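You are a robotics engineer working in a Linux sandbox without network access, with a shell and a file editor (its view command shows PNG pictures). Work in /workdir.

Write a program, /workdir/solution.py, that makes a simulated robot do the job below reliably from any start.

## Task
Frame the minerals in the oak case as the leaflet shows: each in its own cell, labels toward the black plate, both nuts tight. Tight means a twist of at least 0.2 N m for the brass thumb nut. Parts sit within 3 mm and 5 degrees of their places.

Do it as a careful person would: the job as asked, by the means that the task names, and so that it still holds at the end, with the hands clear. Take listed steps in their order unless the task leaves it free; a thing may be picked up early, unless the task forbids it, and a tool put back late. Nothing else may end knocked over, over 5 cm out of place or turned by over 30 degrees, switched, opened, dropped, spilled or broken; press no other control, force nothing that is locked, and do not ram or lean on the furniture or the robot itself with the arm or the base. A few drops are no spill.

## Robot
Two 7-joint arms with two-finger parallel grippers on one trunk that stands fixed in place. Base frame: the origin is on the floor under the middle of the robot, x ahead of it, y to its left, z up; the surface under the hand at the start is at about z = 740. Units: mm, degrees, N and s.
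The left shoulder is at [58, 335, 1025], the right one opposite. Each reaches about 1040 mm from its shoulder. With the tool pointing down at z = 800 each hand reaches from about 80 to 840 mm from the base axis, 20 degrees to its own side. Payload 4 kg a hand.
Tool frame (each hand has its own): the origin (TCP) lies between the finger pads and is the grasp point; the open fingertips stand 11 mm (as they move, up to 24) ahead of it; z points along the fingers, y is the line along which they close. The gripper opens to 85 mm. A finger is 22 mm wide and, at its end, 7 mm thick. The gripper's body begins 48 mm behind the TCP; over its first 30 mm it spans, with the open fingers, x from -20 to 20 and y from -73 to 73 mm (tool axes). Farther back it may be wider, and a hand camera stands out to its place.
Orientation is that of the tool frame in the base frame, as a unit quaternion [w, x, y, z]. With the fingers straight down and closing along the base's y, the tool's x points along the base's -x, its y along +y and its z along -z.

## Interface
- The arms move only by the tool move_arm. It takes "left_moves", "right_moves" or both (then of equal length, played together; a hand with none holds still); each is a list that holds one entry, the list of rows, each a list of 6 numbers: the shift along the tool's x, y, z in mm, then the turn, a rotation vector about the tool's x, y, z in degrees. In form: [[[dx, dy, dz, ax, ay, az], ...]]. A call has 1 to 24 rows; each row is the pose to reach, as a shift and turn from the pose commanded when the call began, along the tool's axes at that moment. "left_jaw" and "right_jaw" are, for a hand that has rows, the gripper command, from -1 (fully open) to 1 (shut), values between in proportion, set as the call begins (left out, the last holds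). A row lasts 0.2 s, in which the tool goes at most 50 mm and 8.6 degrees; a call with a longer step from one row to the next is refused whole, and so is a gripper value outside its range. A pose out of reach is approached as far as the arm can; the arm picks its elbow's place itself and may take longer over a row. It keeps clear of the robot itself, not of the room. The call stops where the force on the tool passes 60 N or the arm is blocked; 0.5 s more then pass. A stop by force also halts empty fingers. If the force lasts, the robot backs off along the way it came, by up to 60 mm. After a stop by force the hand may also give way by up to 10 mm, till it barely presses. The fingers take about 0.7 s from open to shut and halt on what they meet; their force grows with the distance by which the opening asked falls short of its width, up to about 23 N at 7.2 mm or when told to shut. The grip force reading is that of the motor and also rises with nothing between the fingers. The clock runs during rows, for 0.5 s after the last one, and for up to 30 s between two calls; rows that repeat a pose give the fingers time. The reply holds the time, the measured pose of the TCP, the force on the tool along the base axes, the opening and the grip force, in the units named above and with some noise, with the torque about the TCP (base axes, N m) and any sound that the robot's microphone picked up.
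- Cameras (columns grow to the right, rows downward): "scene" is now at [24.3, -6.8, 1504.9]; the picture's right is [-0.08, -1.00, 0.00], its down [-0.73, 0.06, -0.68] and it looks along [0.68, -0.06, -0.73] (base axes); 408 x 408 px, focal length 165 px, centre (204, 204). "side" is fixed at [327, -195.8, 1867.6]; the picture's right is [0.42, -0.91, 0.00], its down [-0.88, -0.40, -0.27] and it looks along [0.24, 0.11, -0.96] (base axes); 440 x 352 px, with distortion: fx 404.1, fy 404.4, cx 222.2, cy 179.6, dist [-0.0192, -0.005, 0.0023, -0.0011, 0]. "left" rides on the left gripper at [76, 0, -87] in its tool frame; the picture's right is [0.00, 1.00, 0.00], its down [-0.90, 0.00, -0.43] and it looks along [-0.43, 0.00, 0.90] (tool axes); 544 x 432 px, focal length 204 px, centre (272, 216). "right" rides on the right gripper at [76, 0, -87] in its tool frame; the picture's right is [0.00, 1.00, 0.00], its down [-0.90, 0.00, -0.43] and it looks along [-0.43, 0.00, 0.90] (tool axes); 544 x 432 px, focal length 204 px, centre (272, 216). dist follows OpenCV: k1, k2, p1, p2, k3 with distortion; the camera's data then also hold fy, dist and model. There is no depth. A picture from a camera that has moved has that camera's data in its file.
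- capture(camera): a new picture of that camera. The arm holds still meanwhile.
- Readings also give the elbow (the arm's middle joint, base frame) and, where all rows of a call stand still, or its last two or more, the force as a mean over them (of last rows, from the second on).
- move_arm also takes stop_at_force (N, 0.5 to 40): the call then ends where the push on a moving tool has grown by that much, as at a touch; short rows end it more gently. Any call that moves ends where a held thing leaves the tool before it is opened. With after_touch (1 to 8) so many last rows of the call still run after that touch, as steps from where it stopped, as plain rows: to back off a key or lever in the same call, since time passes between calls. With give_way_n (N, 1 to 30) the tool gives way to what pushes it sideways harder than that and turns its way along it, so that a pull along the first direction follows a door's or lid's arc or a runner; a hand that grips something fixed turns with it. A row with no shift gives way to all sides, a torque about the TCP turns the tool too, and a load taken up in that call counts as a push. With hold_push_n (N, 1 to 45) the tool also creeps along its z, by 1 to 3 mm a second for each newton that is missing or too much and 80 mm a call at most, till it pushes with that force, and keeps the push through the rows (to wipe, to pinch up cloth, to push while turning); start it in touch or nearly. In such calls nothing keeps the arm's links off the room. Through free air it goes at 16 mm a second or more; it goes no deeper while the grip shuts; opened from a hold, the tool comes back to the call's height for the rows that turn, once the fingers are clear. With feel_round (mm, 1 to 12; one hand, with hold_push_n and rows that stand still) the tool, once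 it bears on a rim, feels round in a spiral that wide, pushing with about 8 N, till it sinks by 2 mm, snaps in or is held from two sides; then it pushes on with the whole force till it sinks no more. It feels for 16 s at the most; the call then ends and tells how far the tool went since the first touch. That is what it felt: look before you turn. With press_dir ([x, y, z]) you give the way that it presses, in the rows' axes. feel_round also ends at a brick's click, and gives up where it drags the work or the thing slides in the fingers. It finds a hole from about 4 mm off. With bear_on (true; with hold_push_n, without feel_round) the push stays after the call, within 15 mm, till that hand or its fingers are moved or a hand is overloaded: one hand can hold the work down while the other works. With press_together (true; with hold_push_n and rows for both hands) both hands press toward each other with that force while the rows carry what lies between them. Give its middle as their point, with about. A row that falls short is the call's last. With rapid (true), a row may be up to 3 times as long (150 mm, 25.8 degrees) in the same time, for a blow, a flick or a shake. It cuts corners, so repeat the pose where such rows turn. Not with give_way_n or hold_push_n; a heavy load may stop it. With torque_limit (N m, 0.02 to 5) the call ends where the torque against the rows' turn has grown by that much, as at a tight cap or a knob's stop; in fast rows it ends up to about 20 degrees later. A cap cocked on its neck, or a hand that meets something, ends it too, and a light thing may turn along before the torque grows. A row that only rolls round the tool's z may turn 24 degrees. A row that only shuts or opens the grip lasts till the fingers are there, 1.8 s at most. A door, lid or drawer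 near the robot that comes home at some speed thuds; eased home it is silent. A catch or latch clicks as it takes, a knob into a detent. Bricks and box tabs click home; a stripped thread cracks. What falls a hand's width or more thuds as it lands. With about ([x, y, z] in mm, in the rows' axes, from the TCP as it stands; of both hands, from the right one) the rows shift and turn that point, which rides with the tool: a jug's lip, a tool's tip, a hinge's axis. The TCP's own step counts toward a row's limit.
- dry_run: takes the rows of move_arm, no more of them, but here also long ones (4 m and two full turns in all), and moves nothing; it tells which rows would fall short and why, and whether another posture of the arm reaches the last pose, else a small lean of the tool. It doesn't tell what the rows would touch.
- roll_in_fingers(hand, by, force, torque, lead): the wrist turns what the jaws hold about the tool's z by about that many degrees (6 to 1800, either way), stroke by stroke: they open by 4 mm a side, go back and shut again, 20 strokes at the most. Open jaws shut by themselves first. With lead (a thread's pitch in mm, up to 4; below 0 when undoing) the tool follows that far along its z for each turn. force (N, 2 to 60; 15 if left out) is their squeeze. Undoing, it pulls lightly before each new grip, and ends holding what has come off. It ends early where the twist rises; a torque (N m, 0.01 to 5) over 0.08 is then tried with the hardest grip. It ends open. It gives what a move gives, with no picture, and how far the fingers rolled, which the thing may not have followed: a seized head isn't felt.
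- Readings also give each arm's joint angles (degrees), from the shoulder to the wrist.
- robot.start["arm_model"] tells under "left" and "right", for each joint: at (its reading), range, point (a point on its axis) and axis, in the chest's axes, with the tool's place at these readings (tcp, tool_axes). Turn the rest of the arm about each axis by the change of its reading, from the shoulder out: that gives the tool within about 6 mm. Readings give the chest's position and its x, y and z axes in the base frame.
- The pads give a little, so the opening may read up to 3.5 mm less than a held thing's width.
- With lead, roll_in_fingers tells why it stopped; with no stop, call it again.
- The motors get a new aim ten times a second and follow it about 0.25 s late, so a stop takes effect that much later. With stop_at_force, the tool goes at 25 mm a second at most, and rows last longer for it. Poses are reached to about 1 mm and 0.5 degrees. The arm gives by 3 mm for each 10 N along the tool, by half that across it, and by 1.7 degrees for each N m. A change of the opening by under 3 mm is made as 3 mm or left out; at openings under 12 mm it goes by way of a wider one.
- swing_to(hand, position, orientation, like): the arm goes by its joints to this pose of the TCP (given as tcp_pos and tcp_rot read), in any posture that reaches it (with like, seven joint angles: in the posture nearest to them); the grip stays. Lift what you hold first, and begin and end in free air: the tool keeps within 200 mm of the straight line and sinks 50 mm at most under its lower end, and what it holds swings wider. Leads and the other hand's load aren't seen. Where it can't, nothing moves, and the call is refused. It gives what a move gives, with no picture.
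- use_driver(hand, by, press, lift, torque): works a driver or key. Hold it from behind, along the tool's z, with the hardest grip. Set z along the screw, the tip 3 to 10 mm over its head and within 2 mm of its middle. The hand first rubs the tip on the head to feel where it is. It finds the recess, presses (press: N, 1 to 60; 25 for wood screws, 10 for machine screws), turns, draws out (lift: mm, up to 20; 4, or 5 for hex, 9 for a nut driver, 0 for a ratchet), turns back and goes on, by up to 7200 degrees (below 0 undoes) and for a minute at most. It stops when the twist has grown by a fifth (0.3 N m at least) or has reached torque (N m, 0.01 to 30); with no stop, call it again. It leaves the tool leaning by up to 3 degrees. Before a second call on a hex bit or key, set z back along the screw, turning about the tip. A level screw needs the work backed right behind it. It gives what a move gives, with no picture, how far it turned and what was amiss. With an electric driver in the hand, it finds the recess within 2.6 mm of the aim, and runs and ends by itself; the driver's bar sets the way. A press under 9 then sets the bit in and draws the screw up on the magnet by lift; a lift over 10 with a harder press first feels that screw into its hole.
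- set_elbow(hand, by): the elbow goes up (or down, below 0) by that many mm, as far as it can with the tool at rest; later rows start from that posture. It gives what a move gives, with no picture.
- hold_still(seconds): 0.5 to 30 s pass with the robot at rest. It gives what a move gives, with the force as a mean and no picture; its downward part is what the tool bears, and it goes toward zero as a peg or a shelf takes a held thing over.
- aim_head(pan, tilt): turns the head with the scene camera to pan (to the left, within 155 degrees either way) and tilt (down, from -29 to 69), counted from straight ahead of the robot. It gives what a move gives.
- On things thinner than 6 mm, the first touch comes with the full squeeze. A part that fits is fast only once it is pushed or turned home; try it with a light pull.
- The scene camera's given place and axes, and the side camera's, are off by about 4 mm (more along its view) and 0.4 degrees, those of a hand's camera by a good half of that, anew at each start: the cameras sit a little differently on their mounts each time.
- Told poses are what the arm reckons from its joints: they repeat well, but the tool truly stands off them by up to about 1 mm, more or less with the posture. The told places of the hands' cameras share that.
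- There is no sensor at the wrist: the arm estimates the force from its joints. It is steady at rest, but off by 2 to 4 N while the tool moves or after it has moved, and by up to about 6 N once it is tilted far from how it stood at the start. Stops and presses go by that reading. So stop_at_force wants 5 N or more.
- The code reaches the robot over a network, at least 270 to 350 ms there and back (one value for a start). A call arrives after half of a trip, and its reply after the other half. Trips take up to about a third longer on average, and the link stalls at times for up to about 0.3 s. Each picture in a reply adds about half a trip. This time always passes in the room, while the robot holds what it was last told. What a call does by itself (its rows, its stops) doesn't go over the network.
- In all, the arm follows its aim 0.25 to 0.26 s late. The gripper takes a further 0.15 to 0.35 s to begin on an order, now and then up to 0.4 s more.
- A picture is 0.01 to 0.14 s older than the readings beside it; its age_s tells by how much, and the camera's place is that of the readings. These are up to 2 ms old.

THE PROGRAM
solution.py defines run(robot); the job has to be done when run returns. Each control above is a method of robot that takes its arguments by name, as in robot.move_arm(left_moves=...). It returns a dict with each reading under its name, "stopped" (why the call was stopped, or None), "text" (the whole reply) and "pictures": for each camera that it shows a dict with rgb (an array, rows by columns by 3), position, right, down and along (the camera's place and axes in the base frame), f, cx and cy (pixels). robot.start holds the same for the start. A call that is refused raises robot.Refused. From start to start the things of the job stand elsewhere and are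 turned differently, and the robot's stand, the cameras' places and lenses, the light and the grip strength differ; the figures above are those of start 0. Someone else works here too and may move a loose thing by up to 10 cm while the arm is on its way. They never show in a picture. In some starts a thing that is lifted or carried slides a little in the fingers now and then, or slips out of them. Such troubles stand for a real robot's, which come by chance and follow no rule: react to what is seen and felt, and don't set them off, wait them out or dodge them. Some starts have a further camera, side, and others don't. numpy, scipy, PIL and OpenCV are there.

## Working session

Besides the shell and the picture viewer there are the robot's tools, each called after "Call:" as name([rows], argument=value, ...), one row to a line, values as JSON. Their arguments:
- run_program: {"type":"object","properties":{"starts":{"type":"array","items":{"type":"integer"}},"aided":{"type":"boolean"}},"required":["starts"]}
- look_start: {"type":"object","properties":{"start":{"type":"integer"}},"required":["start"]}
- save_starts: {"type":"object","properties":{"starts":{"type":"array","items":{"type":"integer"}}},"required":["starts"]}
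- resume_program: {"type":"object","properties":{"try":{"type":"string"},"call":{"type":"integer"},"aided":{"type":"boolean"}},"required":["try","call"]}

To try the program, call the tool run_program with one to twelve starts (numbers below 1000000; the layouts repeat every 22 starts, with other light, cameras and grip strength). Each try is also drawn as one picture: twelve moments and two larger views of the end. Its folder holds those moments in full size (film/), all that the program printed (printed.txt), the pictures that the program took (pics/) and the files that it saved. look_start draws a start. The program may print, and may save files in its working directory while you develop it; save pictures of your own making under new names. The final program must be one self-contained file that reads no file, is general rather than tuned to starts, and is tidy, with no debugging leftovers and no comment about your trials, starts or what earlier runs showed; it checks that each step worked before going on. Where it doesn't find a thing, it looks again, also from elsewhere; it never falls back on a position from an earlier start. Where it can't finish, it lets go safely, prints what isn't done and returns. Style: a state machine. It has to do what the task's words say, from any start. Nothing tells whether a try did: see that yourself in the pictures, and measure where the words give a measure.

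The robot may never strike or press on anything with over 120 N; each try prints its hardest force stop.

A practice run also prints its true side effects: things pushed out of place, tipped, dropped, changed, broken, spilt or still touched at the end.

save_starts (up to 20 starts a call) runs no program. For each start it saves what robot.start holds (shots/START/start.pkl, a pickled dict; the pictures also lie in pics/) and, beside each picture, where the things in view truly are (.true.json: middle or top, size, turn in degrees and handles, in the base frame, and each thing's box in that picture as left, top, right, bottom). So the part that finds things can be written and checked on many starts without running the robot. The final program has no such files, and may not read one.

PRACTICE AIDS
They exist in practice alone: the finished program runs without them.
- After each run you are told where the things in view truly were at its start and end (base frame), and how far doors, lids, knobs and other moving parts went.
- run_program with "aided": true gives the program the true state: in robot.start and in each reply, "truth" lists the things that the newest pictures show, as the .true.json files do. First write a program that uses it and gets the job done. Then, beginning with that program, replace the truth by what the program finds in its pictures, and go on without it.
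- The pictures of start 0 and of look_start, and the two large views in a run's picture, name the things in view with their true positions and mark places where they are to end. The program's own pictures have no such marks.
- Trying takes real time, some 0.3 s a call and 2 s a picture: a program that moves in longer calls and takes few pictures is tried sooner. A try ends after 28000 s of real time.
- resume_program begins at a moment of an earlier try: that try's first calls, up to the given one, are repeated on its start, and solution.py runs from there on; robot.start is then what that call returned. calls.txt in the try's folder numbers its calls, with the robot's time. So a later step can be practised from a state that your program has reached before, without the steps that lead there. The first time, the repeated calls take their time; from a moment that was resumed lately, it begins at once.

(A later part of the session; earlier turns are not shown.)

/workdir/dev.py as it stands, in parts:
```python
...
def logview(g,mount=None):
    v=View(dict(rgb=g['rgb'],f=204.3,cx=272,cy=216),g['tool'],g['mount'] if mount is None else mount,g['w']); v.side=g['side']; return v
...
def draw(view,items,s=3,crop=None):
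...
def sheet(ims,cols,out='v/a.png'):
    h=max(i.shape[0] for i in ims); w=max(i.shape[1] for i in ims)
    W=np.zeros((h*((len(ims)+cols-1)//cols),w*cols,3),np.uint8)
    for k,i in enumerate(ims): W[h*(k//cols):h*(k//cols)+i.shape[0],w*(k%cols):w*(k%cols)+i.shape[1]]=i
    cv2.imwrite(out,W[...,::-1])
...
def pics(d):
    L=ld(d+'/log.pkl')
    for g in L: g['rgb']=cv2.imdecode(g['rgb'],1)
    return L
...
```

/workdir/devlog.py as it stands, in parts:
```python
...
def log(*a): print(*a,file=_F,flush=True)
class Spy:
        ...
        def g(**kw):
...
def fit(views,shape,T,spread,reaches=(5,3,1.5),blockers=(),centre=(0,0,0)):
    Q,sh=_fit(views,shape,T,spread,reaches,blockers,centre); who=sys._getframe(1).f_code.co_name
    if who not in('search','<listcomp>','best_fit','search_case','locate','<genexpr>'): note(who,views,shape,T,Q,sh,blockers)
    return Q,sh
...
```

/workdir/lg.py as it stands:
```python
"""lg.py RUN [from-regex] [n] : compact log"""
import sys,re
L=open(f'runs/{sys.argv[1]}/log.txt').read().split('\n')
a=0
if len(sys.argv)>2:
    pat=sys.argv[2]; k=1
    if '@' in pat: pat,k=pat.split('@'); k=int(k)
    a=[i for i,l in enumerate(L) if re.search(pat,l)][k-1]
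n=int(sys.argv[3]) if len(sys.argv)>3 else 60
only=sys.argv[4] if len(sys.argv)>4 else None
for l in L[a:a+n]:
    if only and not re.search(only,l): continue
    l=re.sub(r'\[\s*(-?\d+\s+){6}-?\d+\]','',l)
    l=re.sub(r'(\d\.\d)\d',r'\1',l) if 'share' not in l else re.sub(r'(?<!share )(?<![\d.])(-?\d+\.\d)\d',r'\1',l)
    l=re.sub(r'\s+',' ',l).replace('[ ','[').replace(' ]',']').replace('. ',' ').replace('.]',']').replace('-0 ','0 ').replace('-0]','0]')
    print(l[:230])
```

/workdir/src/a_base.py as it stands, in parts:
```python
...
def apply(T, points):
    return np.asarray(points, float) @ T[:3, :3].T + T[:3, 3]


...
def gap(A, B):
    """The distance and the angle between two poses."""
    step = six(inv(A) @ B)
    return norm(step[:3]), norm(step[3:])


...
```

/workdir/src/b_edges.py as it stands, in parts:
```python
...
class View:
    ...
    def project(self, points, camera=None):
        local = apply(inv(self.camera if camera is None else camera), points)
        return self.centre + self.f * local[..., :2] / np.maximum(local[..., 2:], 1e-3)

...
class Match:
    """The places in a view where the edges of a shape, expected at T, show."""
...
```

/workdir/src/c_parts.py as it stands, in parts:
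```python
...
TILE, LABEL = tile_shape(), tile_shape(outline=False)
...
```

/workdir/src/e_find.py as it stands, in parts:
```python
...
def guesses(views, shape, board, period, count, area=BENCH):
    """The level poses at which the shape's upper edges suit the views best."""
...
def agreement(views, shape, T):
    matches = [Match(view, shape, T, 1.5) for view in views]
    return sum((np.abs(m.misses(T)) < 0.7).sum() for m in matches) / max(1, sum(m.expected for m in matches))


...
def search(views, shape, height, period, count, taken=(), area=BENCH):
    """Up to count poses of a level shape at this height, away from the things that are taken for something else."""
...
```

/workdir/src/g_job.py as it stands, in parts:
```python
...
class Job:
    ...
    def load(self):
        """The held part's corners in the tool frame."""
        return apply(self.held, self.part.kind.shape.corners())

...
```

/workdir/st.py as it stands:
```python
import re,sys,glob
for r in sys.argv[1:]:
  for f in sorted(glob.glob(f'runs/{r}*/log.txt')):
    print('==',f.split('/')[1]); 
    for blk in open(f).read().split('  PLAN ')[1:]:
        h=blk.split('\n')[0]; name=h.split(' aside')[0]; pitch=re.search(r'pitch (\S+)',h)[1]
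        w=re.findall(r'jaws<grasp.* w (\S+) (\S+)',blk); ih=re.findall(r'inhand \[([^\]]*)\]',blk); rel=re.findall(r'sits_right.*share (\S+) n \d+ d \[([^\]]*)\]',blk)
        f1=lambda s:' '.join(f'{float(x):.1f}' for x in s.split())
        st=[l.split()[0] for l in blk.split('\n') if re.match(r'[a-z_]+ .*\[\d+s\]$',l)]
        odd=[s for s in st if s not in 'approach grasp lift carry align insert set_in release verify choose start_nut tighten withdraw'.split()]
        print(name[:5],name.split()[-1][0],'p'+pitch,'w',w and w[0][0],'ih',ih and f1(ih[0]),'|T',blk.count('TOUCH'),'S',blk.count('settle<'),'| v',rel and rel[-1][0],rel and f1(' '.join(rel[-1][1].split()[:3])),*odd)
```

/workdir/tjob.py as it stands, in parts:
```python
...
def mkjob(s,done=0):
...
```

Call:
run_program(starts=[0,2], aided=true)

```text
start 0: the program ran to its end; ended at 1773 s after 617 calls; force stops 0; side effects: none; picture: runs/039_start0/film.png
truly, at the start (base frame, mm): oak specimen case middle [563.0, -104.0, 784.0], turned -89.0 degrees; long divider middle [688.0, -102.0, 760.0], turned -89.0 degrees; short divider middle [741.0, 58.0, 760.0], turned -89.0 degrees; short divider middle [743.0, -102.0, 760.0], turned -89.0 degrees; short divider middle [746.0, -262.0, 760.0], turned -89.0 degrees; amethyst specimen middle [580.0, 297.0, 767.0], turned -86.0 degrees; pyrite specimen middle [495.0, 120.0, 766.0], turned -93.0 degrees; malachite specimen middle [670.0, 210.0, 766.0], turned -87.0 degrees; rose quartz specimen middle [492.0, 296.0, 767.0], turned -84.0 degrees; jasper specimen middle [583.0, 121.0, 766.0], turned -91.0 degrees; lapis specimen middle [671.0, 122.0, 766.0], turned -85.0 degrees; calcite specimen middle [494.0, 208.0, 767.0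], turned -94.0 degrees; obsidian specimen middle [582.0, 209.0, 767.0], turned -88.0 degrees; glazed oak front middle [629.0, -448.0, 756.0], turned 1.0 degrees; brass thumb nut middle [532.0, -320.0, 756.0], turned -89.0 degrees; brass thumb nut middle [607.0, -319.0, 756.0], turned -89.0 degrees
truly, at the end (base frame, mm): oak specimen case middle [564.0, -104.0, 784.0], turned -89.0 degrees; long divider middle [564.0, -104.0, 766.0], turned -89.0 degrees; short divider middle [564.0, -42.0, 766.0], turned 1.0 degrees; short divider middle [564.0, -104.0, 766.0], turned -179.0 degrees; short divider middle [565.0, -166.0, 766.0], turned -179.0 degrees; amethyst specimen middle [594.0, -11.0, 773.0], turned -89.0 degrees; pyrite specimen middle [595.0, -72.0, 772.0], turned -89.0 degrees; malachite specimen middle [596.0, -135.0, 772.0], turned -89.0 degrees; rose quartz specimen middle [597.0, -197.0, 773.0], turned -89.0 degrees; jasper specimen middle [533.0, -12.0, 772.0], turned -89.0 degrees; lapis specimen middle [533.0, -74.0, 772.0], turned -89.0 degrees; calcite specimen middle [534.0, -135.0, 773.0], turned -90.0 degrees; obsidian specimen middle [535.0, -197.0, 773.0], turned -89.0 degrees; glazed oak front middle [564.0, -103.0, 802.0], turned 91.0 degrees; brass thumb nut middle [562.0, 32.0, 816.0], turned -97.0 degrees; brass thumb nut middle [566.0, -240.0, 816.0], turned -96.0 degrees
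The obsidian slipped out of the fingers.
The case is filled and closed, and both nuts are tight.
calls 617, pictures 142, 3480 s real, tries [1, 1, 1, 1, 1, 1, 1, 2, 2, 1, 1, 3, 1, 1, 1] surveys 3

start 2: the program ran to its end; ended at 1686 s after 628 calls; force stops 0; side effects: none; picture: runs/039_start2/film.png
truly, at the start (base frame, mm): oak specimen case middle [641.0, 111.0, 784.0], turned -81.0 degrees; long divider middle [764.0, 131.0, 760.0], turned -81.0 degrees; short divider middle [793.0, 297.0, 760.0], turned -81.0 degrees; short divider middle [818.0, 139.0, 760.0], turned -81.0 degrees; short divider middle [843.0, -19.0, 760.0], turned -81.0 degrees; amethyst specimen middle [601.0, 511.0, 767.0], turned -78.0 degrees; pyrite specimen middle [541.0, 323.0, 766.0], turned -85.0 degrees; malachite specimen middle [701.0, 438.0, 766.0], turned -79.0 degrees; rose quartz specimen middle [514.0, 497.0, 767.0], turned -76.0 degrees; jasper specimen middle [628.0, 337.0, 766.0], turned -83.0 degrees; lapis specimen middle [715.0, 351.0, 766.0], turned -77.0 degrees; calcite specimen middle [527.0, 410.0, 767.0], turned -86.0 degrees; obsidian specimen middle [614.0, 424.0, 767.0], turned -80.0 degrees; glazed oak front middle [754.0, -220.0, 756.0], turned 9.0 degrees; brass thumb nut middle [640.0, -107.0, 756.0], turned -81.0 degrees; brass thumb nut middle [714.0, -95.0, 756.0], turned -81.0 degrees
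truly, at the end (base frame, mm): oak specimen case middle [641.0, 111.0, 784.0], turned -81.0 degrees; long divider middle [641.0, 111.0, 766.0], turned -81.0 degrees; short divider middle [631.0, 172.0, 766.0], turned 9.0 degrees; short divider middle [641.0, 111.0, 766.0], turned 9.0 degrees; short divider middle [651.0, 50.0, 766.0], turned 9.0 degrees; amethyst specimen middle [657.0, 207.0, 773.0], turned -81.0 degrees; pyrite specimen middle [667.0, 146.0, 772.0], turned -81.0 degrees; malachite specimen middle [676.0, 85.0, 772.0], turned -81.0 degrees; rose quartz specimen middle [685.0, 24.0, 773.0], turned -82.0 degrees; jasper specimen middle [596.0, 197.0, 772.0], turned -81.0 degrees; lapis specimen middle [605.0, 136.0, 772.0], turned -81.0 degrees; calcite specimen middle [615.0, 75.0, 773.0], turned -81.0 degrees; obsidian specimen middle [625.0, 14.0, 773.0], turned -81.0 degrees; glazed oak front middle [641.0, 112.0, 802.0], turned 99.0 degrees; brass thumb nut middle [619.0, 245.0, 816.0], turned -82.0 degrees; brass thumb nut middle [712.0, -112.0, 761.0], turned -3.0 degrees
The thumb nut slipped out of the fingers.
Stopped: no hand can bring the thumb nut to its place
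Not done: thumb nut
calls 628, pictures 157, 3243 s real, tries [1, 1, 1, 1, 1, 2, 1, 1, 1, 1, 1, 1, 1, 2, 2] surveys 5
```

```bash
cd /workdir; python st.py 039; n=$(grep -c "PLAN thumb" runs/039_start2/log.txt); python lg.py 039_start2 "PLAN thumb@$n" 90 | grep -v "swing<" | cut -c1-190
```

```text
== 039_start0
long  r p15 w [] ih -0.1 -0.3 0.2 -3.0 -0.0 0.1 |T 1 S 2 | v 1.00 0.1 -0.0 0.2 tick_off
short r p25 w [] ih -0.2 0.3 0.1 0.6 -0.0 0.1 |T 0 S 3 | v 1.00 -0.2 0.0 -0.1 tick_off
short r p25 w [] ih -0.2 -0.2 -0.3 -0.6 -0.0 0.1 |T 0 S 3 | v 1.00 -0.1 0.0 -0.1 tick_off
short l p25 w [] ih 0.3 -0.2 -1.0 -0.7 0.0 0.0 |T 0 S 3 | v 1.00 -0.1 0.0 -0.1 tick_off
ameth l p0 w [] ih -0.1 -0.5 -0.2 0.0 0.2 1.9 |T 0 S 2 | v 1.00 0.2 -0.3 0.0 tick_off
pyrit r p0 w [] ih -0.4 -0.1 -0.5 0.0 0.4 0.1 |T 0 S 2 | v 1.00 0.3 0.4 -0.1 tick_off
malac l p10 w [] ih -0.2 -0.3 -0.0 -0.1 0.1 -0.2 |T 0 S 4 | v 1.00 0.7 0.5 -0.3 tick_off
rose  l p0 w [] ih [] |T 1 S 0 | v [] [] set_aside
rose  r p0 w [] ih -0.6 0.2 -0.2 -0.0 0.2 -3.1 |T 0 S 2 | v 1.00 0.5 0.1 -0.2 tick_off
jaspe l p0 w [] ih -0.1 -0.0 -1.1 -0.0 0.3 0.1 |T 6 S 24 | v [] [] draw_out
jaspe l p0 w [] ih [] |T 2 S 0 | v [] [] set_aside
jaspe l p0 w [] ih -0.2 -0.0 -0.1 -0.0 0.3 0.4 |T 0 S 3 | v 1.00 0.7 -0.4 -0.1 tick_off
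lapis l p0 w [] ih -0.3 -0.2 0.3 -0.0 0.2 0.9 |T 0 S 5 | v 1.00 -0.1 -0.2 0.1 tick_off
calci l p0 w [] ih -0.3 0.0 0.0 -0.0 0.2 -0.0 |T 0 S 7 | v 1.00 0.8 0.2 0.0 tick_off
obsid l p10 w [] ih [] |T 0 S 0 | v [] [] recover survey find_parts
obsid r p0 w [] ih -0.2 0.5 -0.4 0.1 0.4 0.2 |T 0 S 0 | v [] [] recover survey find_parts
obsid r p0 w [] ih -0.4 0.5 0.1 0.1 0.5 -0.0 |T 0 S 3 | v 1.00 0.4 0.3 0.1 tick_off
glaze r p20 w [] ih 0.1 -1.0 -1.6 0.5 -1.9 0.2 |T 1 S 2 | v 0.98 0.6 1.2 -0.4 tick_off
thumb r p0 w [] ih -0.2 0.2 0.3 -0.0 -0.0 -0.0 |T 5 S 15 | v 0.97 -0.8 -0.3 0.5 tick_off
thumb r p0 w [] ih -0.2 0.2 0.2 -0.0 -0.0 0.0 |T 3 S 4 | v 0.94 -0.1 -0.6 0.1 tick_off
== 039_start2
long  l p20 w [] ih -0.1 -0.4 0.1 -0.9 -0.0 0.1 |T 3 S 6 | v [] [] draw_out
long  l p20 w [] ih -0.1 -1.1 -0.5 -3.3 -0.0 0.2 |T 3 S 4 | v [] [] draw_out
long  l p20 w [] ih -0.1 -1.2 -0.9 -3.1 -0.0 0.2 |T 1 S 2 | v 1.00 0.4 -0.3 -0.0 tick_off
short l p40 w [] ih -0.1 0.2 0.1 0.9 -0.0 0.1 |T 0 S 6 | v 1.00 -0.6 -0.0 -0.0 tick_off
short l p35 w [] ih -0.2 -0.1 0.7 0.7 -0.0 0.1 |T 0 S 3 | v 1.00 -0.4 -0.0 -0.0 tick_off
short l p25 w [] ih -0.2 -0.9 -1.3 -2.4 -0.0 0.1 |T 0 S 2 | v 1.00 -0.3 0.0 -0.0 tick_off
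ameth l p0 w [] ih 0.1 0.1 0.2 0.0 0.2 0.6 |T 0 S 3 | v 1.00 -0.5 0.2 0.0 tick_off
pyrit l p0 w [] ih 0.2 0.1 -0.0 0.0 0.2 -0.1 |T 5 S 8 | v [] [] draw_out
pyrit l p0 w [] ih [] |T 2 S 0 | v [] [] set_aside
pyrit l p0 w [] ih 0.4 0.0 0.5 0.0 0.3 -0.2 |T 0 S 5 | v 1.00 -0.1 -0.3 -0.1 tick_off survey find_parts survey find_parts survey find_parts
malac l p0 w [] ih 0.2 0.2 0.3 0.0 0.1 -0.2 |T 0 S 2 | v 1.00 -0.2 -0.1 0.0 tick_off
rose  l p5 w [] ih -0.4 0.3 0.6 -0.0 0.1 -2.0 |T 0 S 4 | v 1.00 -0.6 -0.0 -0.1 tick_off
jaspe l p0 w [] ih -0.3 0.4 -0.1 0.0 0.3 0.5 |T 0 S 3 | v 1.00 0.1 -0.7 0.2 tick_off
lapis l p0 w [] ih 0.2 0.3 0.2 -0.0 0.4 0.6 |T 0 S 2 | v 1.00 -0.7 -0.3 0.1 tick_off
calci l p0 w [] ih -0.3 0.7 0.1 -0.1 0.2 -0.3 |T 0 S 5 | v 1.00 -0.1 -0.3 0.2 tick_off
obsid l p0 w [] ih 0.1 0.6 -0.4 -0.0 0.3 0.2 |T 0 S 2 | v 1.00 -0.1 -0.7 0.2 tick_off
glaze r p20 w [] ih -0.8 -1.7 -0.8 -0.0 1.4 -0.1 |T 0 S 3 | v 0.97 0.3 1.0 -0.5 tick_off
thumb r p0 w [] ih [] |T 0 S 0 | v [] [] set_aside
thumb l p0 w [] ih -0.3 0.3 -0.2 0.0 0.0 -0.0 |T 5 S 15 | v 0.92 -0.8 -0.5 0.6 tick_off
thumb r p0 w [] ih [] |T 0 S 0 | v [] [] recover survey find_parts
 PLAN thumb nut right aside FIT w 26.0/44 cost 0.4 tip [0 0 4.5] pitch 0 tilt 0 lean 0>0 to [0 -136 60 0 0 0] yaw pick 0 put 9 slack 40 51
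approach thumb nut [3085s]
 #600 jaws<approach r 1595.6 [713.6 -94.4 902.3] [0 0.2 0] F [-2.4 -2.4 3.6] w 44.0 0.1 
 pic147 best NUT share 1.00 n 72 d [-0.3 -0.1 0 0 0 0] at [713.3 -95.0 749.0 0]
 #602 approach r 1597.9 [713.5 -95.2 817.1] [0 -0.1 0.1] F [-0.9 -0.8 2.5] w 44.0 0.1 
 pic148 approach NUT share 0.92 n 72 d [0.2 -0.3 0 0 0 0] at [713.5 -95.3 749.0 0]
grasp thumb nut [3100s]
 #604 take_hold<grasp r 1601.0 [713.6 -95.3 777.1] [0 -0.1 0.1] F [-1.7 -0.9 3.7] w 44.0 0.0 
 #605 jaws<take_hold<grasp r 1603.5 [713.7 -95.3 777.5] [0 -0.1 0.1] F [-1.7 -1 3.8] w 25.5 21.4 
lift thumb nut [3109s]
 #606 lift r 1605.3 [713.3 -95.1 802.7] [0 -0.1 0.1] F [-0.9 -1.1 0.9] w 25.5 22.1 
carry thumb nut [3113s]
 #607 carry r 1607.0 [713.2 -95 860] [0 -0.1 0.1] F [-2.4 -1.9 0.4] w 0.0 17.2 stopped in row 4 (right hand): the held thing left the tool 
recover thumb nut [3116s]
 #608 rise<recover r 1608.6 [713.2 -94.6 908.9] [0 -0.1 0.1] F [-2.1 -0.1 1.2] w 0.0 17.5 
survey thumb nut [3119s]
 #609 jaws<survey r 1611.4 [713.1 -94.5 908.6] [0 -0.1 0.1] F [-1.9 -0.1 1.3] w 84.8 0.1 
 #619 jaws<survey l 1640.6 [349.9 344.8 1029.7] [0.2 -0.1 0.1] F [0.3 1.1 -1.7] w 85.1 0.1 
find_parts thumb nut [3199s]
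 case [640.0 111.5 749.0 8.6] 
 thumb nut [954.9 266.7 0]
choose thumb nut [3199s]
withdraw thumb nut [3220s]
```

```bash
cd /workdir && grep -A16 "^find_parts" runs/039_start2/log.txt | grep -E "None|find_parts|malach" | cut -c1-150; python lg.py 039_start0 "PLAN obsid" 8 | cut -c1-190; cat tfind.py
```

```text
find_parts  [159s]
    malachite None 
find_parts malachite [1386s]
    malachite None 
choose malachite [1395s]
survey malachite [1395s]
find_parts malachite [1486s]
    malachite None 
    calcite None 
choose malachite [1495s]
survey malachite [1495s]
find_parts malachite [1580s]
    malachite [700.77 437.89  10.77] 
choose malachite [1589s]
  PLAN malachite left aside FIT w 23/38 cost -0.0 tip [ 4.   0.  10.5] pitch 0 tilt 0 lean 0>0 to [ 31. -31.   6.   0.   0.   0.] yaw pick 11 put 9 sl
approach malachite [1589s]
find_parts thumb nut [3199s]
 PLAN obsidian left aside FIT w 23/38 cost 1.1 tip [4 0 12.4] pitch 10 tilt 0 lean 10>10 to [-31 -93 7 0 0 0] yaw pick 2 put 1 slack 244 51
approach obsidian [1716s]
 #424 try_swing<swing<approach l 937.3 [581.5 209.8 910.7] [0 -9.6 1.6] F [0.1 -0.1 1.9] w 27.9 0.1 
 #425 jaws<approach l 939.5 [581.5 209.5 910.8] [0 -10.2 1.6] F [0 -0.4 1.1] w 38.1 0.1 
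 pic99 best TILE share 0.84 n 123 d [-0.3 -0.4 0 0 0 -0.0] at [581.6 209.2 748.6 1.7]
 #427 approach l 942.2 [580.5 209.3 824.7] [0.1 -9.8 2.1] F [-0.6 -1 0.9] w 38.1 0.1 
 pic100 approach TILE share 0.99 n 71 d [-0.1 0.0 0 0 0 0.1] at [581.5 209.3 748.6 1.9]
grasp obsidian [1728s]
exec(open('dev.py').read())
import time,sys
def sets():
    for d in sorted(glob.glob('runs/027_*')):
        L=ld(d+'/log.pkl'); T=L[-1]['truth']; V=[logview(g) for g in L if g['tag']=='look']
        yield d[-3:],V,T
KINDS0=[('oak spec',CASE,180,1),('glazed',FRONT,180,1),('long',LONG_DIVIDER,180,1),('short',SHORT_DIVIDER,180,3),('specimen',TILE,360,8),('brass',NUT,1,2)]
KINDS=[KINDS0[int(i)] for i in sys.argv[1:]] or KINDS0
def tr(T,n): return [pose(t['centre'][0],t['centre'][1],749,rz=t['yaw']+90) for t in T if n in t['name'] and (n!='specimen' or 'oak' not in t['name'])]
if __name__=='__main__':
  for s,V,T in sets():
    V=[V[i] for i in eval(os.environ.get('VI','range(8)'))]; print(s,end='')
    for n,shape,per,cnt in KINDS:
        t0=time.time(); G=guesses(V,shape,749,per,cnt+12); t1=time.time(); out=[]
        for sc,P in G:
            Q,sh=fit(V,shape,P,(3,3,0,0,0,3*(per>1)),(3,1.5))
            ok=any(norm(Q[:2,3]-U[:2,3])<3 and (per==1 or abs(wrap(yaw_of(Q)-yaw_of(U),per))<3) for U in tr(T,n))
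            b=agreement(V,shape.beyond,Q) if shape.beyond else 0; out.append((sh-b/2+sc/2,f"{'*' if ok else ''}{sc*100:.0f}/{sh*100:.0f}"+(f'/{b*100:.0f}' if shape.beyond else '')))
        print('  ',n[:5],*[o[1] for o in sorted(out)[::-1][:cnt+4]],f'{t1-t0:.1f}s {time.time()-t1:.1f}s')
```

```bash
cd /workdir && python lg.py 039_start0 "grasp obsid" 8 | cut -c1-190; cat > t.py <<'E'
from tjob import *
L=pics('runs/039_start2'); j=mkjob(2); mounts={g['side']:g['mount'] for g in L}
S=[g for g in L if g['tag'].startswith('survey')]; ims=[]
for k in range(4):
    V=[logview(g,mounts[g['side']]) for g in S[8*k:8*k+8]]
    G=guesses(V,TILE,749,360,24); out=[]
    for sc,P in G:
        Q,sh=fit(V,TILE,P,(3,3,0,0,0,3),(3,1.5)); n=[p.name[:4] for p in j.parts[4:12] if gap(p.pose,Q)[0]<25]
        out.append(f"{n[0] if n else ''}{sc*100:.0f}/{sh*100:.0f}")
    print(k,*out)
    T=j.parts[6].pose; Q,sh=fit(V,TILE,T,(3,3,0,0,0,3),(3,1.5)); print('   true fit',round(sh,2),[(Match(v,TILE,Q,1.5).expected,round(agreement([v],TILE,Q),2)) for v in V])
    if k==0:
        for v in V[4:]:
            c=v.project(apply(Q,[(0,0,8)]))[0].astype(int); ims.append(draw(v,[(Match(v,TILE,Q,1.5),Q)],5,(max(0,c[0]-45),max(0,c[1]-40),c[0]+45,c[1]+40)))
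sheet(ims,2)
E
python t.py
```

```text
grasp obsidian [1728s]
 #429 take_hold<grasp l 945.3 [580.7 209.2 784.8] [0.1 -9.8 2.1] F [2.4 -0.7 2.8] w 38.1 0.0 
 #430 jaws<take_hold<grasp l 947.6 [580.8 209 785.1] [0.6 -9.8 2.1] F [0.8 -0.4 2.5] w 0.0 19.0 
 #431 jaws<take_hold<grasp l 950.0 [580.8 209 785.1] [0.6 -9.8 2.1] F [0.8 -0.3 2.4] w 38.1 0.0 
 #432 take_hold<grasp l 951.9 [580.6 209.6 824.4] [0 -9.6 1.6] F [0.1 -0.6 0.5] w 38.1 0.2 
recover obsidian [1741s]
 #433 rise<recover l 953.5 [580.9 209.8 855.3] [0 -9.6 1.6] F [-0.7 -1.1 1.1] w 38.1 0.0 
 #434 rise<recover l 955.1 [580.7 210.4 909] [0.1 -9.6 1.6] F [1.7 -0.5 1.7] w 38.1 0.0 
0 pyri60/87 jasp58/89 lapi57/96 calc57/88 obsi55/95 mala53/57 rose48/90 amet46/94 lapi43/43 42/23 mala41/59 40/27 39/23 39/32 38/32 38/28 38/33 amet37/31 37/26 37/25 37/29 mala36/46 36/36 36/24
   true fit 0.97 [(0, np.float64(0.0)), (0, np.float64(0.0)), (0, np.float64(0.0)), (111, np.float64(0.93)), (111, np.float64(1.0)), (121, np.float64(1.0)), (110, np.float64(1.0)), (111, np.float64(0.92))]
1 jasp59/93 calc59/90 obsi56/92 lapi55/95 mala55/58 rose46/94 lapi42/41 41/26 40/32 38/36 38/19 38/27 rose38/22 38/32 37/32 obsi37/41 mala37/49 obsi36/27 36/20 36/20 35/22 35/27 35/18 35/23
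   true fit 0.95 [(25, np.float64(1.0)), (0, np.float64(0.0)), (0, np.float64(0.0)), (112, np.float64(0.93)), (112, np.float64(0.99)), (121, np.float64(0.97)), (120, np.float64(1.0)), (112, np.float64(0.82))]
2 calc61/85 jasp57/85 lapi55/83 obsi54/95 mala52/59 lapi41/46 mala41/55 40/31 40/37 40/38 rose39/84 39/21 39/28 obsi38/53 38/20 37/22 rose37/56 37/35 37/40 obsi36/30 36/23 36/25 36/37 36/35
   true fit 0.94 [(0, np.float64(0.0)), (0, np.float64(0.0)), (0, np.float64(0.0)), (24, np.float64(0.25)), (110, np.float64(0.96)), (121, np.float64(1.0)), (112, np.float64(0.98)), (40, np.float64(1.0))]
3 calc57/93 lapi56/95 jasp56/91 obsi55/94 mala50/96 rose49/94 lapi42/41 mala42/42 39/25 obsi38/52 38/24 38/29 38/28 37/33 37/32 37/19 37/27 37/25 rose36/26 36/31 35/37 35/20 35/36 35/21
   true fit 0.96 [(0, np.float64(0.0)), (0, np.float64(0.0)), (0, np.float64(0.0)), (111, np.float64(0.94)), (112, np.float64(0.98)), (122, np.float64(0.94)), (110, np.float64(1.0)), (111, np.float64(0.95))]
```

View /workdir/v/a.png

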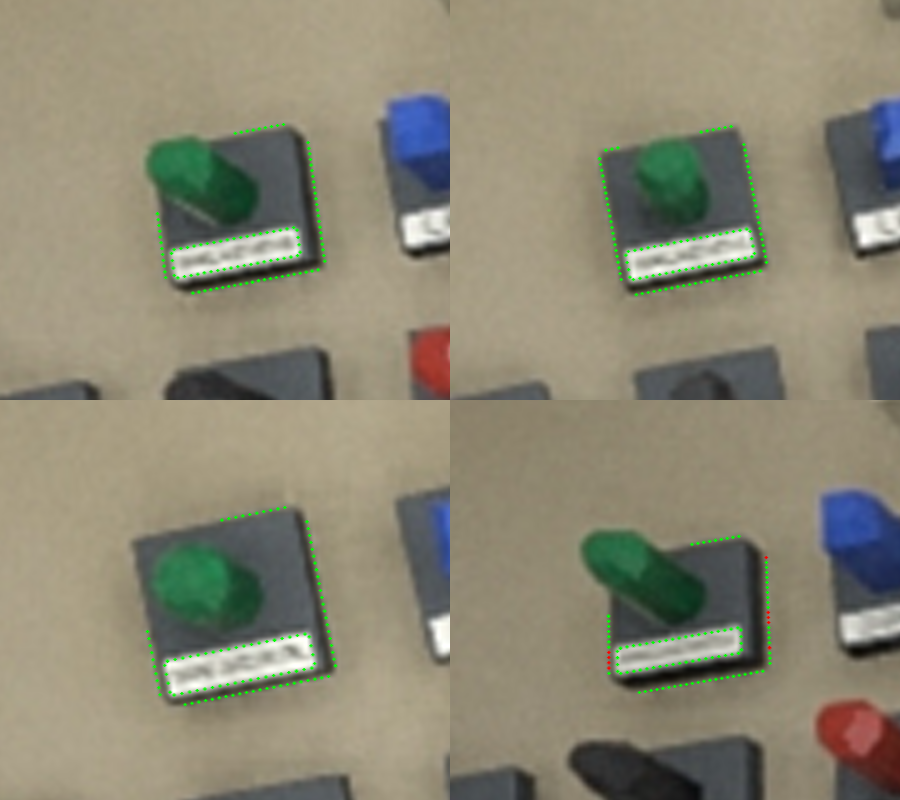

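```bash
cd /workdir && python lg.py 039_start0 "align thumb" 48 | grep -v "settle<" | cut -c1-170;  python lg.py 039_start0 "align thumb@2" 32 | grep -v "settle<" | cut -c1-170
```

```text
align thumb nut [2174s]
 pic134 see_part NUT share 0.94 n 52 d [-0.1 0.1 0 0 0 0] inhand [-0.2 0.1 0.2 0 0 0] seat [1.0 0.3 55.2 0.0 0.2 -0.2] TRUE tilt 1 foot 109 yaw 0
 pic134 refit_case FRONT share 0.96 n 422 d [0.6 0.9 -0.6 0 0 0.0] at [565.8 -103.1 795.0 0.7]
 #550 align r 1237.3 [564.4 32.7 853.4] [0 0.1 0.9] F [0.7 -0.8 -0.1] w 26.0 22.7 
 pic135 see_part NUT share 0.96 n 52 d [-0.0 -0.0 0 0 0 0] inhand [-0.2 0.1 0.2 0 0 0] seat [-0.1 0.1 16.1 -0.0 -0.0 0.0] TRUE tilt 0 foot 69 yaw 1
 pic135 refit_case FRONT share 0.95 n 274 d [-0.3 0.1 -0.6 0 0 -0.0] at [565.5 -102.9 795.0 0.7]
start_nut thumb nut [2182s]
 #557 feel_past<start_nut r 1252.3 [563.8 32.3 847.7] [0 0 0.8] F [-2.9 -0.8 0.1] w 26.0 23.0 stopped in row 6 (right hand): TOUCH 
 #558 feel_past<start_nut r 1253.8 [564 33 855] [0 0 0.8] F [-1.1 0.2 -0.7] w 26.0 22.5 
 #561 feel_past<start_nut r 1260.7 [564.4 34.1 849] [0 0 0.8] F [-1.8 -0.8 0.2] w 26.0 23.1 stopped in row 5 (right hand): TOUCH 
 #562 feel_past<start_nut r 1262.0 [563.9 34 853.8] [0 0 0.3] F [-0.7 -0.4 0.2] w 26.0 22.4 
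 #565 feel_past<start_nut r 1269.0 [564.5 32.8 849.6] [0.2 -0.2 0.8] F [-0.6 -0.5 0.7] w 26.0 22.6 stopped in row 6 (right hand): TOUCH 
 #566 feel_past<start_nut r 1270.3 [563.6 30.2 852.8] [0 0 0.8] F [-2.1 -1 -1] w 26.0 23.3 
 #570 feel_past<start_nut r 1279.9 [565.4 32.7 848.8] [0.2 0.2 1] F [-0.4 -1.8 0.5] w 26.0 22.9 stopped in row 7 (right hand): TOUCH 
 #571 feel_past<start_nut r 1281.2 [565 33.2 854.4] [-0.3 -0.2 0.5] F [-1.7 -2 -0.7] w 26.0 22.8 
 #575 feel_past<start_nut r 1291.2 [562.9 32.3 843.8] [0 0.2 0.9] F [-1.6 -0.8 0] w 26.0 22.6 stopped in row 8 (right hand): TOUCH 
tighten thumb nut [2287s]
 #576 roll<tighten r 1354.5 [562.7 31.9 842.2] [-0.6 1 -140] F [-1.3 -1.8 0.9] w 39.2 0.0 ['fingers rolled: 860.0']
 #577 roll<tighten r 1414.6 [562.5 32.1 841.9] [-0.1 0.9 -140.4] F [-1.4 -0.1 0.1] w 39.2 0.0 ['fingers rolled: 720.0']
 #578 roll<tighten r 1479.4 [562.6 32 840.9] [0.8 0.6 40.5] F [-1.5 -0.9 0.2] w 38.1 0.0 the twist at the wrist rose to the torque asked for ['fingers rolled: 580.0']
 #579 roll<<genexpr><tighten r 1493.5 [562.2 32.2 841.1] [0.5 0.7 10.6] F [-0.7 0.1 0.8] w 39.2 0.0 the twist at the wrist rose to the torque asked for ['fingers rolled: 
 #580 roll<tighten r 1500.8 [562.3 31.7 841] [0.5 0.6 -34.2] F [-2.2 -1.7 -1.8] w 38.1 0.1 ['fingers rolled: 45.0']
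verify thumb nut [2883s]
 #581 rise<verify r 1502.5 [562.3 31.4 871.6] [0.5 0.6 -34.3] F [-1.6 -1.7 -0.3] w 38.1 0.0 
 #582 rise<verify r 1504.1 [562.6 31.8 909.5] [0.5 0.6 -34.2] F [-1.7 -1.4 0.1] w 38.1 0.0 
 #583 verify r 1505.6 [562.6 31.7 909.3] [0.3 0.6 -34.2] F [-1.7 -1.5 0.1] w 38.1 0.2 
 pic136 refit_case FRONT share 0.89 n 392 d [0.3 -0.3 -0.9 0 0 0.1] at [565.8 -103.3 794.7 0.9]
 pic136 sits_right NUT share 0.97 n 72 d [-0.7 -0.3 0.4 0 0 0] at [562.9 32.3 809.2 0.9]
tick_off thumb nut [2893s]
choose thumb nut [2893s]
 PLAN thumb nut right aside FIT w 26.0/44 cost -0.2 tip [0 0 4.5] pitch 0 tilt 0 lean 0>0 to [0 -136 59 0 0 0] yaw pick 0 put 1 slack 184 204
approach thumb nut [2893s]
 #585 try_swing<swing<approach r 1510.5 [607.6 -318.4 902.6] [0 0.1 -0.3] F [-2.5 0.1 -0.5] w 38.1 0.1 
align thumb nut [2921s]
 pic139 see_part NUT share 0.87 n 52 d [-0.1 0.2 0 0 0 0] inhand [-0.2 0.2 0.1 0 0 0] seat [0.6 -0.0 55.7 -0.1 -0.1 -0.1] TRUE tilt 0 foot 110 yaw 1
 pic139 refit_case FRONT share 0.98 n 418 d [-0.0 0.4 -0.6 0 0 -0.0] at [565.7 -102.9 794.9 0.8]
 #596 align r 1529.6 [566.8 -239.3 853.6] [-0.1 0 0.8] F [-0.8 -1.4 -1.1] w 26.0 22.6 
 pic140 see_part NUT share 0.94 n 52 d [-0.0 -0.0 0 0 0 0] inhand [-0.2 0.2 0.1 0 0 0] seat [-0.6 -0.2 16.3 -0.1 -0.1 -0.0] TRUE tilt 0 foot 69 yaw 1
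 pic140 refit_case FRONT share 0.85 n 275 d [-0.3 -0.0 -0.7 0 0 -0.0] at [565.4 -103 794.9 0.7]
start_nut thumb nut [2928s]
 #599 feel_past<start_nut r 1534.5 [567.8 -239.4 848.5] [0.3 0.3 1.1] F [0.6 -0.9 -1.3] w 26.0 22.8 stopped in row 5 (right hand): TOUCH 
 #600 feel_past<start_nut r 1535.7 [567.8 -238.6 854.6] [-0.2 -0.1 0.7] F [-2.4 -1.6 -0.3] w 26.0 22.9 
 #603 feel_past<start_nut r 1542.6 [567.8 -237.8 849] [0.5 -0.5 0.8] F [-2.4 1.1 0.7] w 26.0 22.7 stopped in row 5 (right hand): TOUCH 
 #604 feel_past<start_nut r 1543.8 [567.3 -238.1 853.7] [-0.5 0.7 0.5] F [-2.5 0.2 -0.5] w 26.0 22.6 
 #606 feel_past<start_nut r 1548.6 [567.3 -240.1 843.9] [0.2 -0.1 0.7] F [-2.3 0.6 -2] w 26.0 23.1 stopped in row 8 (right hand): TOUCH 
tighten thumb nut [2973s]
 #607 roll<tighten r 1611.7 [566.9 -240.2 842.2] [-1.4 0.7 170.8] F [-1.7 -0.4 0.4] w 39.2 0.0 ['fingers rolled: 910.0']
 #608 roll<tighten r 1684.2 [566.5 -239.7 840.7] [-1.4 1.4 170.2] F [-3.7 0.1 0.5] w 39.2 0.2 ['fingers rolled: 900.0']
 #609 roll<tighten r 1733.5 [566.6 -239.8 840.2] [-0.8 -1.3 -15.3] F [-2.4 -0.4 0.6] w 38.1 0.1 the twist at the wrist rose to the torque asked for ['fingers rolled: 361.
 #610 roll<<genexpr><tighten r 1745.5 [566.8 -240 840.2] [-0.7 -1.2 -24] F [-2.6 -0.3 -0.5] w 38.1 0.0 the twist at the wrist rose to the torque asked for ['fingers rolle
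 #611 roll<tighten r 1760.9 [567.5 -240.3 840.2] [-0.2 -1.2 -71.8] F [-1.3 -0.6 2.1] w 38.1 0.0 ['fingers rolled: 45.0']
verify thumb nut [3466s]
 #612 rise<verify r 1762.6 [567 -240 870.2] [-0.1 -1.3 -71.8] F [-2.5 -1 0.3] w 38.1 0.1 
 #613 rise<verify r 1764.3 [566.9 -240.3 909.1] [-0.1 -1.3 -71.8] F [-1.7 -0.3 1] w 38.1 0.0 
 #614 verify r 1765.8 [566.8 -240.4 908.8] [-0.2 -1.2 -71.8] F [-1.7 -0.4 1] w 38.1 0.1 
 pic141 refit_case FRONT share 0.82 n 201 d [0 -0.4 -0.1 0 0 -0.0] at [565.4 -103.4 795.4 0.6]
 pic141 sits_right NUT share 0.94 n 72 d [-0.1 -0.6 0.0 0 0 0] at [566.9 -240.0 809.5 0.6]
tick_off thumb nut [3470s]
choose thumb nut [3470s]
withdraw [3470s]
 #616 rise<withdraw r 1767.8 [566.8 -240.4 908.8] [-0.2 -1.2 -71.8] F [-1.6 -0.4 1] w 38.1 0.0 
```

```bash
cd /workdir && python - <<'E'
import re,glob
for f in sorted(glob.glob('runs/03*/log.txt')):
    out=[]
    for l in open(f):
        if l.startswith('tighten'): out.append('|')
        m=re.search(r'roll<.*fingers rolled: ([\d.]+)',l)
        if m: out.append(m[1][:-2]+('T' if 'twist' in l else ''))
    if out: print(f[5:15],*out)
E
python lg.py 039_start2 "align long" 60 | grep -v "settle<" | cut -c1-200 | sed 's/LONG_DIVIDER share//; s/stopped in row//'
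```

```text
032_start3 | 810 720 682T 1T 33T | 860 720 579T 31T 33T
032_start4 | 920 710 502T 1T 1T | 960 720 451T 2T 1T
032_start5 | 900 900 322T 1T 45 | 950 720 476T 1T 45
032_start6 | 910 900 311T 11T 45 | 950 900 296T 2T 0T
039_start0 | 860 720 580T 22T 45 | 910 900 361T 2T 45
039_start2 | 980 890 296T 59T 45
align long divider [234s]
 pic22 see_part  1.00 n 96 d [-0.1 -0.0 -0.1 -0.9 -0.0 0.1] inhand [-0.1 -0.3 0.0 -0.9 -0.0 0.1] seat [-0.2 -0.0 84.9 -1.2 0.1 0.3] TRUE tilt 1 foot 82 yaw -0
 pic22 refit_case CASE share 1.00 n 384 d [-0.2 0.3 -0.0 0 0 0.0] at [640.1 111.1 748.3 9.0]
 #56 align l 176.7 [639 119.3 829.4] [-15.2 -17.2 -80.2] F [-0.4 1.3 0.8] w 3.9 18.9 
 pic23 see_part  1.00 n 96 d [0.0 0.0 -0.0 0.0 0 -0.0] inhand [-0.1 -0.3 0.0 -0.8 -0.0 0.1] seat [-0.1 -0.1 45.4 0.2 -0.2 -0.1] TRUE tilt 1 foot 41 yaw 0
 pic23 refit_case CASE share 1.00 n 365 d [0.0 0.1 0.0 0 0 0.0] at [640.2 111.3 748.4 9.0]
insert long divider [243s]
 #64 wiggle<work_in<insert l 197.5 [638.7 119.5 820.6] [-14.7 -17.4 -80.5] F [0.5 1.2 -0.9] w 3.9 18.8 
 pic24 see_part  1.00 n 96 d [0.0 -0.4 -0.1 -1.3 0 0.2] inhand [-0.0 -0.7 -0.1 -2.2 -0.0 0.3] seat [0.5 -0.4 36.4 -1.3 0.2 -0.0] TRUE tilt 1 foot 32 yaw -0
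 #66 work_in<insert l 199.4 [638.6 119.1 817.5] [-14.7 -17.4 -80.5] F [0.6 1.4 -0.5] w 3.9 19.0 
 pic25 see_part  1.00 n 96 d [0.0 0.0 -0.1 0.1 0 0.0] inhand [-0.0 -0.7 -0.2 -2.0 -0.0 0.4] seat [0.2 -0.3 32.8 -1.1 0.2 -0.1] TRUE tilt 1 foot 28 yaw 0
 #68 lower<insert l 201.5 [638.9 119.7 808.1] [-15.8 -17.9 -80.2] F [0.8 1.3 0.8] w 3.9 18.8 
 pic26 see_part  1.00 n 96 d [-0.0 0.0 -0.0 0.2 0 -0.1] inhand [-0.0 -0.6 -0.3 -1.8 -0.0 0.2] seat [0.4 -0.0 23.5 0.1 -0.3 -0.1] TRUE tilt 2 foot 16 yaw 0
 #70 lower<insert l 204.8 [639.1 119.3 788.2] [-15.4 -18.2 -79.9] F [-0.3 0.5 2] w 3.9 18.9  9 (left hand): TOUCH 
 #71 wiggle<lower<insert l 210.4 [639 119.7 788.2] [-15.3 -18.2 -80] F [-0.1 0.1 2.8] w 3.9 18.6 
 #72 lower<insert l 211.8 [638.5 120.1 788.2] [-15.4 -18.2 -79.9] F [-0.7 0.4 1.1] w 3.9 18.9  2 (left hand): TOUCH 
 #73 wiggle<lower<insert l 217.5 [638.9 120 788.2] [-15.5 -18.1 -80.1] F [0.2 0.3 3] w 3.9 18.7 
 #74 lower<insert l 218.9 [638.6 120.1 788.2] [-15.5 -18.1 -80.1] F [0 0.3 1.3] w 3.9 19.0  2 (left hand): TOUCH 
 #75 wiggle<lower<insert l 224.6 [638.8 119.9 788.2] [-15.6 -18.2 -80.2] F [1.1 -0.1 3] w 3.9 18.6 
draw_out long divider [372s]
 #76 draw_out l 225.6 [638.8 119.9 788.1] [-15.6 -18.2 -80.2] F [1 -0.1 3] w 3.9 18.7 
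 #77 draw_out l 228.9 [638.7 119.7 833.8] [-15.6 -18.1 -80.2] F [-0.5 1.1 0] w 3.9 18.6 
 PLAN long divider left aside FIT w 4/18 cost 5.6 tip [0 0 7.2] pitch 20 tilt 0 lean 20>20 to [0 -1 6 0 0 180] yaw pick -81 put -81 slack 42 160
carry long divider [383s]
 #78 carry l 230.2 [638.5 119.5 862.4] [-15.2 -17.7 -80.1] F [-1 1.2 0.2] w 3.9 18.5 
 #79 carry l 231.7 [639.4 119.9 869.6] [-15.6 -18.1 -80] F [-0.6 0.9 -0.3] w 3.9 19.1 
align long divider [391s]
 pic27 see_part  1.00 n 96 d [-0.0 -0.4 -0.1 -1.4 0 -0.1] inhand [-0.1 -1.0 -0.5 -3.2 -0.0 0.1] seat [-0.3 -0.5 84.7 -1.3 -0.0 -0.0] TRUE tilt 0 foot 81 yaw 0
 pic27 refit_case CASE share 0.99 n 383 d [-0.2 -0.4 -0.1 0 0 0] at [640.0 110.8 748.2 9.0]
 #81 align l 235.1 [638.4 119.7 829.4] [-16.6 -19.3 -79.9] F [0.4 1.4 0.3] w 3.9 18.5 
 pic28 see_part  1.00 n 96 d [0.0 0.0 -0.0 0.0 0 -0.0] inhand [-0.1 -1.0 -0.5 -3.2 -0.0 0.1] seat [0 -0.2 45.1 0.1 -0.0 -0.1] TRUE tilt 1 foot 38 yaw 0
 pic28 refit_case CASE share 0.99 n 363 d [0.2 0.2 0.0 0 0 -0.0] at [640.2 111.0 748.4 9.0]
insert long divider [401s]
 #87 wiggle<work_in<insert l 250.9 [639.2 119.9 821.2] [-16.2 -19.2 -80.3] F [-0.6 0.9 1.3] w 3.9 18.7 
 pic29 see_part  1.00 n 96 d [0.0 0.0 -0.0 0.4 0 0.3] inhand [-0.1 -1.0 -0.6 -2.8 -0.0 0.5] seat [-0.2 -0.1 36.4 0.1 0.1 0] TRUE tilt 2 foot 30 yaw -0
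 #89 lower<insert l 253.2 [638.8 119.6 807.2] [-16.2 -19.2 -80.3] F [-0.1 2.4 1.6] w 3.9 19.0 
 pic30 see_part  1.00 n 96 d [0.0 0.0 -0.0 0.6 0 -0.1] inhand [-0.0 -0.9 -0.7 -2.2 -0.0 0.4] seat [0.1 -0.1 22.9 0.8 0.1 -0.1] TRUE tilt 2 foot 15 yaw 0
 #91 lower<insert l 256.0 [639.1 119.6 794.9] [-15.9 -18.5 -80.2] F [-0.2 1.5 -0.5] w 3.9 18.8  7 (left hand): TOUCH 
 #92 wiggle<lower<insert l 261.6 [639 119.5 794.4] [-16.1 -18.3 -80.1] F [-0.3 1 -0.2] w 3.9 18.9 
 #93 lower<insert l 263.6 [639.1 119.2 787.9] [-16.1 -18.3 -80.1] F [0 1.1 0.4] w 3.9 18.8  4 (left hand): TOUCH 
 #94 wiggle<lower<insert l 269.2 [638.7 119.1 787.8] [-15.9 -18.6 -80] F [1 0.8 2.4] w 3.9 18.9 
 #95 lower<insert l 270.7 [638.6 119.3 787.9] [-15.9 -18.4 -80] F [0.6 0.9 0.7] w 3.9 18.5  2 (left hand): TOUCH 
 #96 wiggle<lower<insert l 276.3 [638.5 119.5 787.9] [-15.9 -18.6 -80.2] F [0.7 0.8 2.3] w 3.9 18.8 
draw_out long divider [517s]
 #97 draw_out l 277.3 [638.5 119.4 787.9] [-15.7 -18.3 -80.2] F [1 1 2.2] w 3.9 18.4 
 #98 draw_out l 280.6 [640.1 119.1 834.7] [-15.6 -18.1 -80.3] F [0.2 -0.3 -0.5] w 3.9 18.9 
 PLAN long divider left aside FIT w 4/18 cost 5.6 tip [0 0 7.2] pitch 20 tilt 0 lean 20>20 to [0 0 6 0 0 180] yaw pick -81 put -81 slack 42 160
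carry long divider [527s]
 #99 carry l 281.8 [639.3 119.5 862.3] [-15.6 -18.1 -80.3] F [0.7 0.6 -1] w 3.9 18.8 
 #100 carry l 283.2 [638.8 119.4 870.5] [-15.9 -18.6 -80.2] F [0.7 1.1 -0.1] w 3.9 18.7 
```

```bash
cd /workdir && python - <<'E'
import re,glob,pickle
import numpy as np
D={}
for f in sorted(glob.glob('runs/0*/log.txt')):
    s=int(f.split('start')[1].split('/')[0])
    for l in open(f):
        m=re.search(r'(carry|align) [lr] .* w (\S+) (\S+) ',l)
        if m and 20<float(m[2])<30: D.setdefault(s,[]).append(float(m[3]))
print({s:round(float(np.median(v)),1) for s,v in sorted(D.items())})
L=pickle.load(open('runs/039_start0/log.pkl','rb'))
print([t for t in L[-1]['truth'] if 'nut' in t['name']])
s=pickle.load(open('shots/5/start.pkl','rb')); print(s.keys()); print(s['text'][:300])
E
grep -l "roll_in_fingers" runs/*/calls.txt | head -20
```

```text
{0: 22.9, 1: 43.8, 2: 21.8, 3: 43.8, 4: 32.8, 5: 32.7, 6: 35.8, 7: 41.8, 9: 40.9}
[{'name': 'brass thumb nut', 'centre': [562.0, 32.0, 816.0], 'size': [26.0, 25.0, 15.0], 'yaw': -97.0, 'tilt': 0, 'foot_top_z': [809.0, 824.0]}, {'name': 'brass thumb nut', 'centre': [566.0, -240.0, 816.0], 'size': [26.0, 25.0, 15.0], 'yaw': -96.0, 'tilt': 0, 'foot_top_z': [809.0, 824.0]}]
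dict_keys(['stopped', 'text', 'time', 'left_tcp_pos', 'left_tcp_rot', 'left_ft_force', 'left_ft_torque', 'left_gripper_width', 'left_finger_force', 'left_joint angles', 'left_elbow', 'right_tcp_pos', 'right_tcp_rot', 'right_ft_force', 'right_ft_torque', 'right_gripper_width', 'right_finger_force', 'right_joint angles', 'right_elbow', 'chest position', 'chest axes', 'head pan, tilt', 'pictures', 'arm_model'])
time: 0.0
left_tcp_pos: [492.3, 230.0, 1043.9]
left_tcp_rot: [0.001, 0.0, 1.0, 0.0]
left_ft_force: [0.0, 0.0, 0.0]
left_ft_torque: [0.0, 0.0, 0.0]
left_gripper_width: 85.1
left_finger_force: 0.0
left_joint angles: [-18.0, 25.7, -47.8, 82.6, 19.0, 79.9, 149.7]
left_elbow: [228.1, 391.9, 1406.1]
right
runs/021_start2/calls.txt
runs/022_start2/calls.txt
runs/023_start2/calls.txt
runs/024_start2/calls.txt
runs/025_start2/calls.txt
runs/026_start2/calls.txt
runs/032_start3/calls.txt
runs/032_start4/calls.txt
runs/032_start5/calls.txt
runs/032_start6/calls.txt
runs/039_start0/calls.txt
runs/039_start2/calls.txt
```

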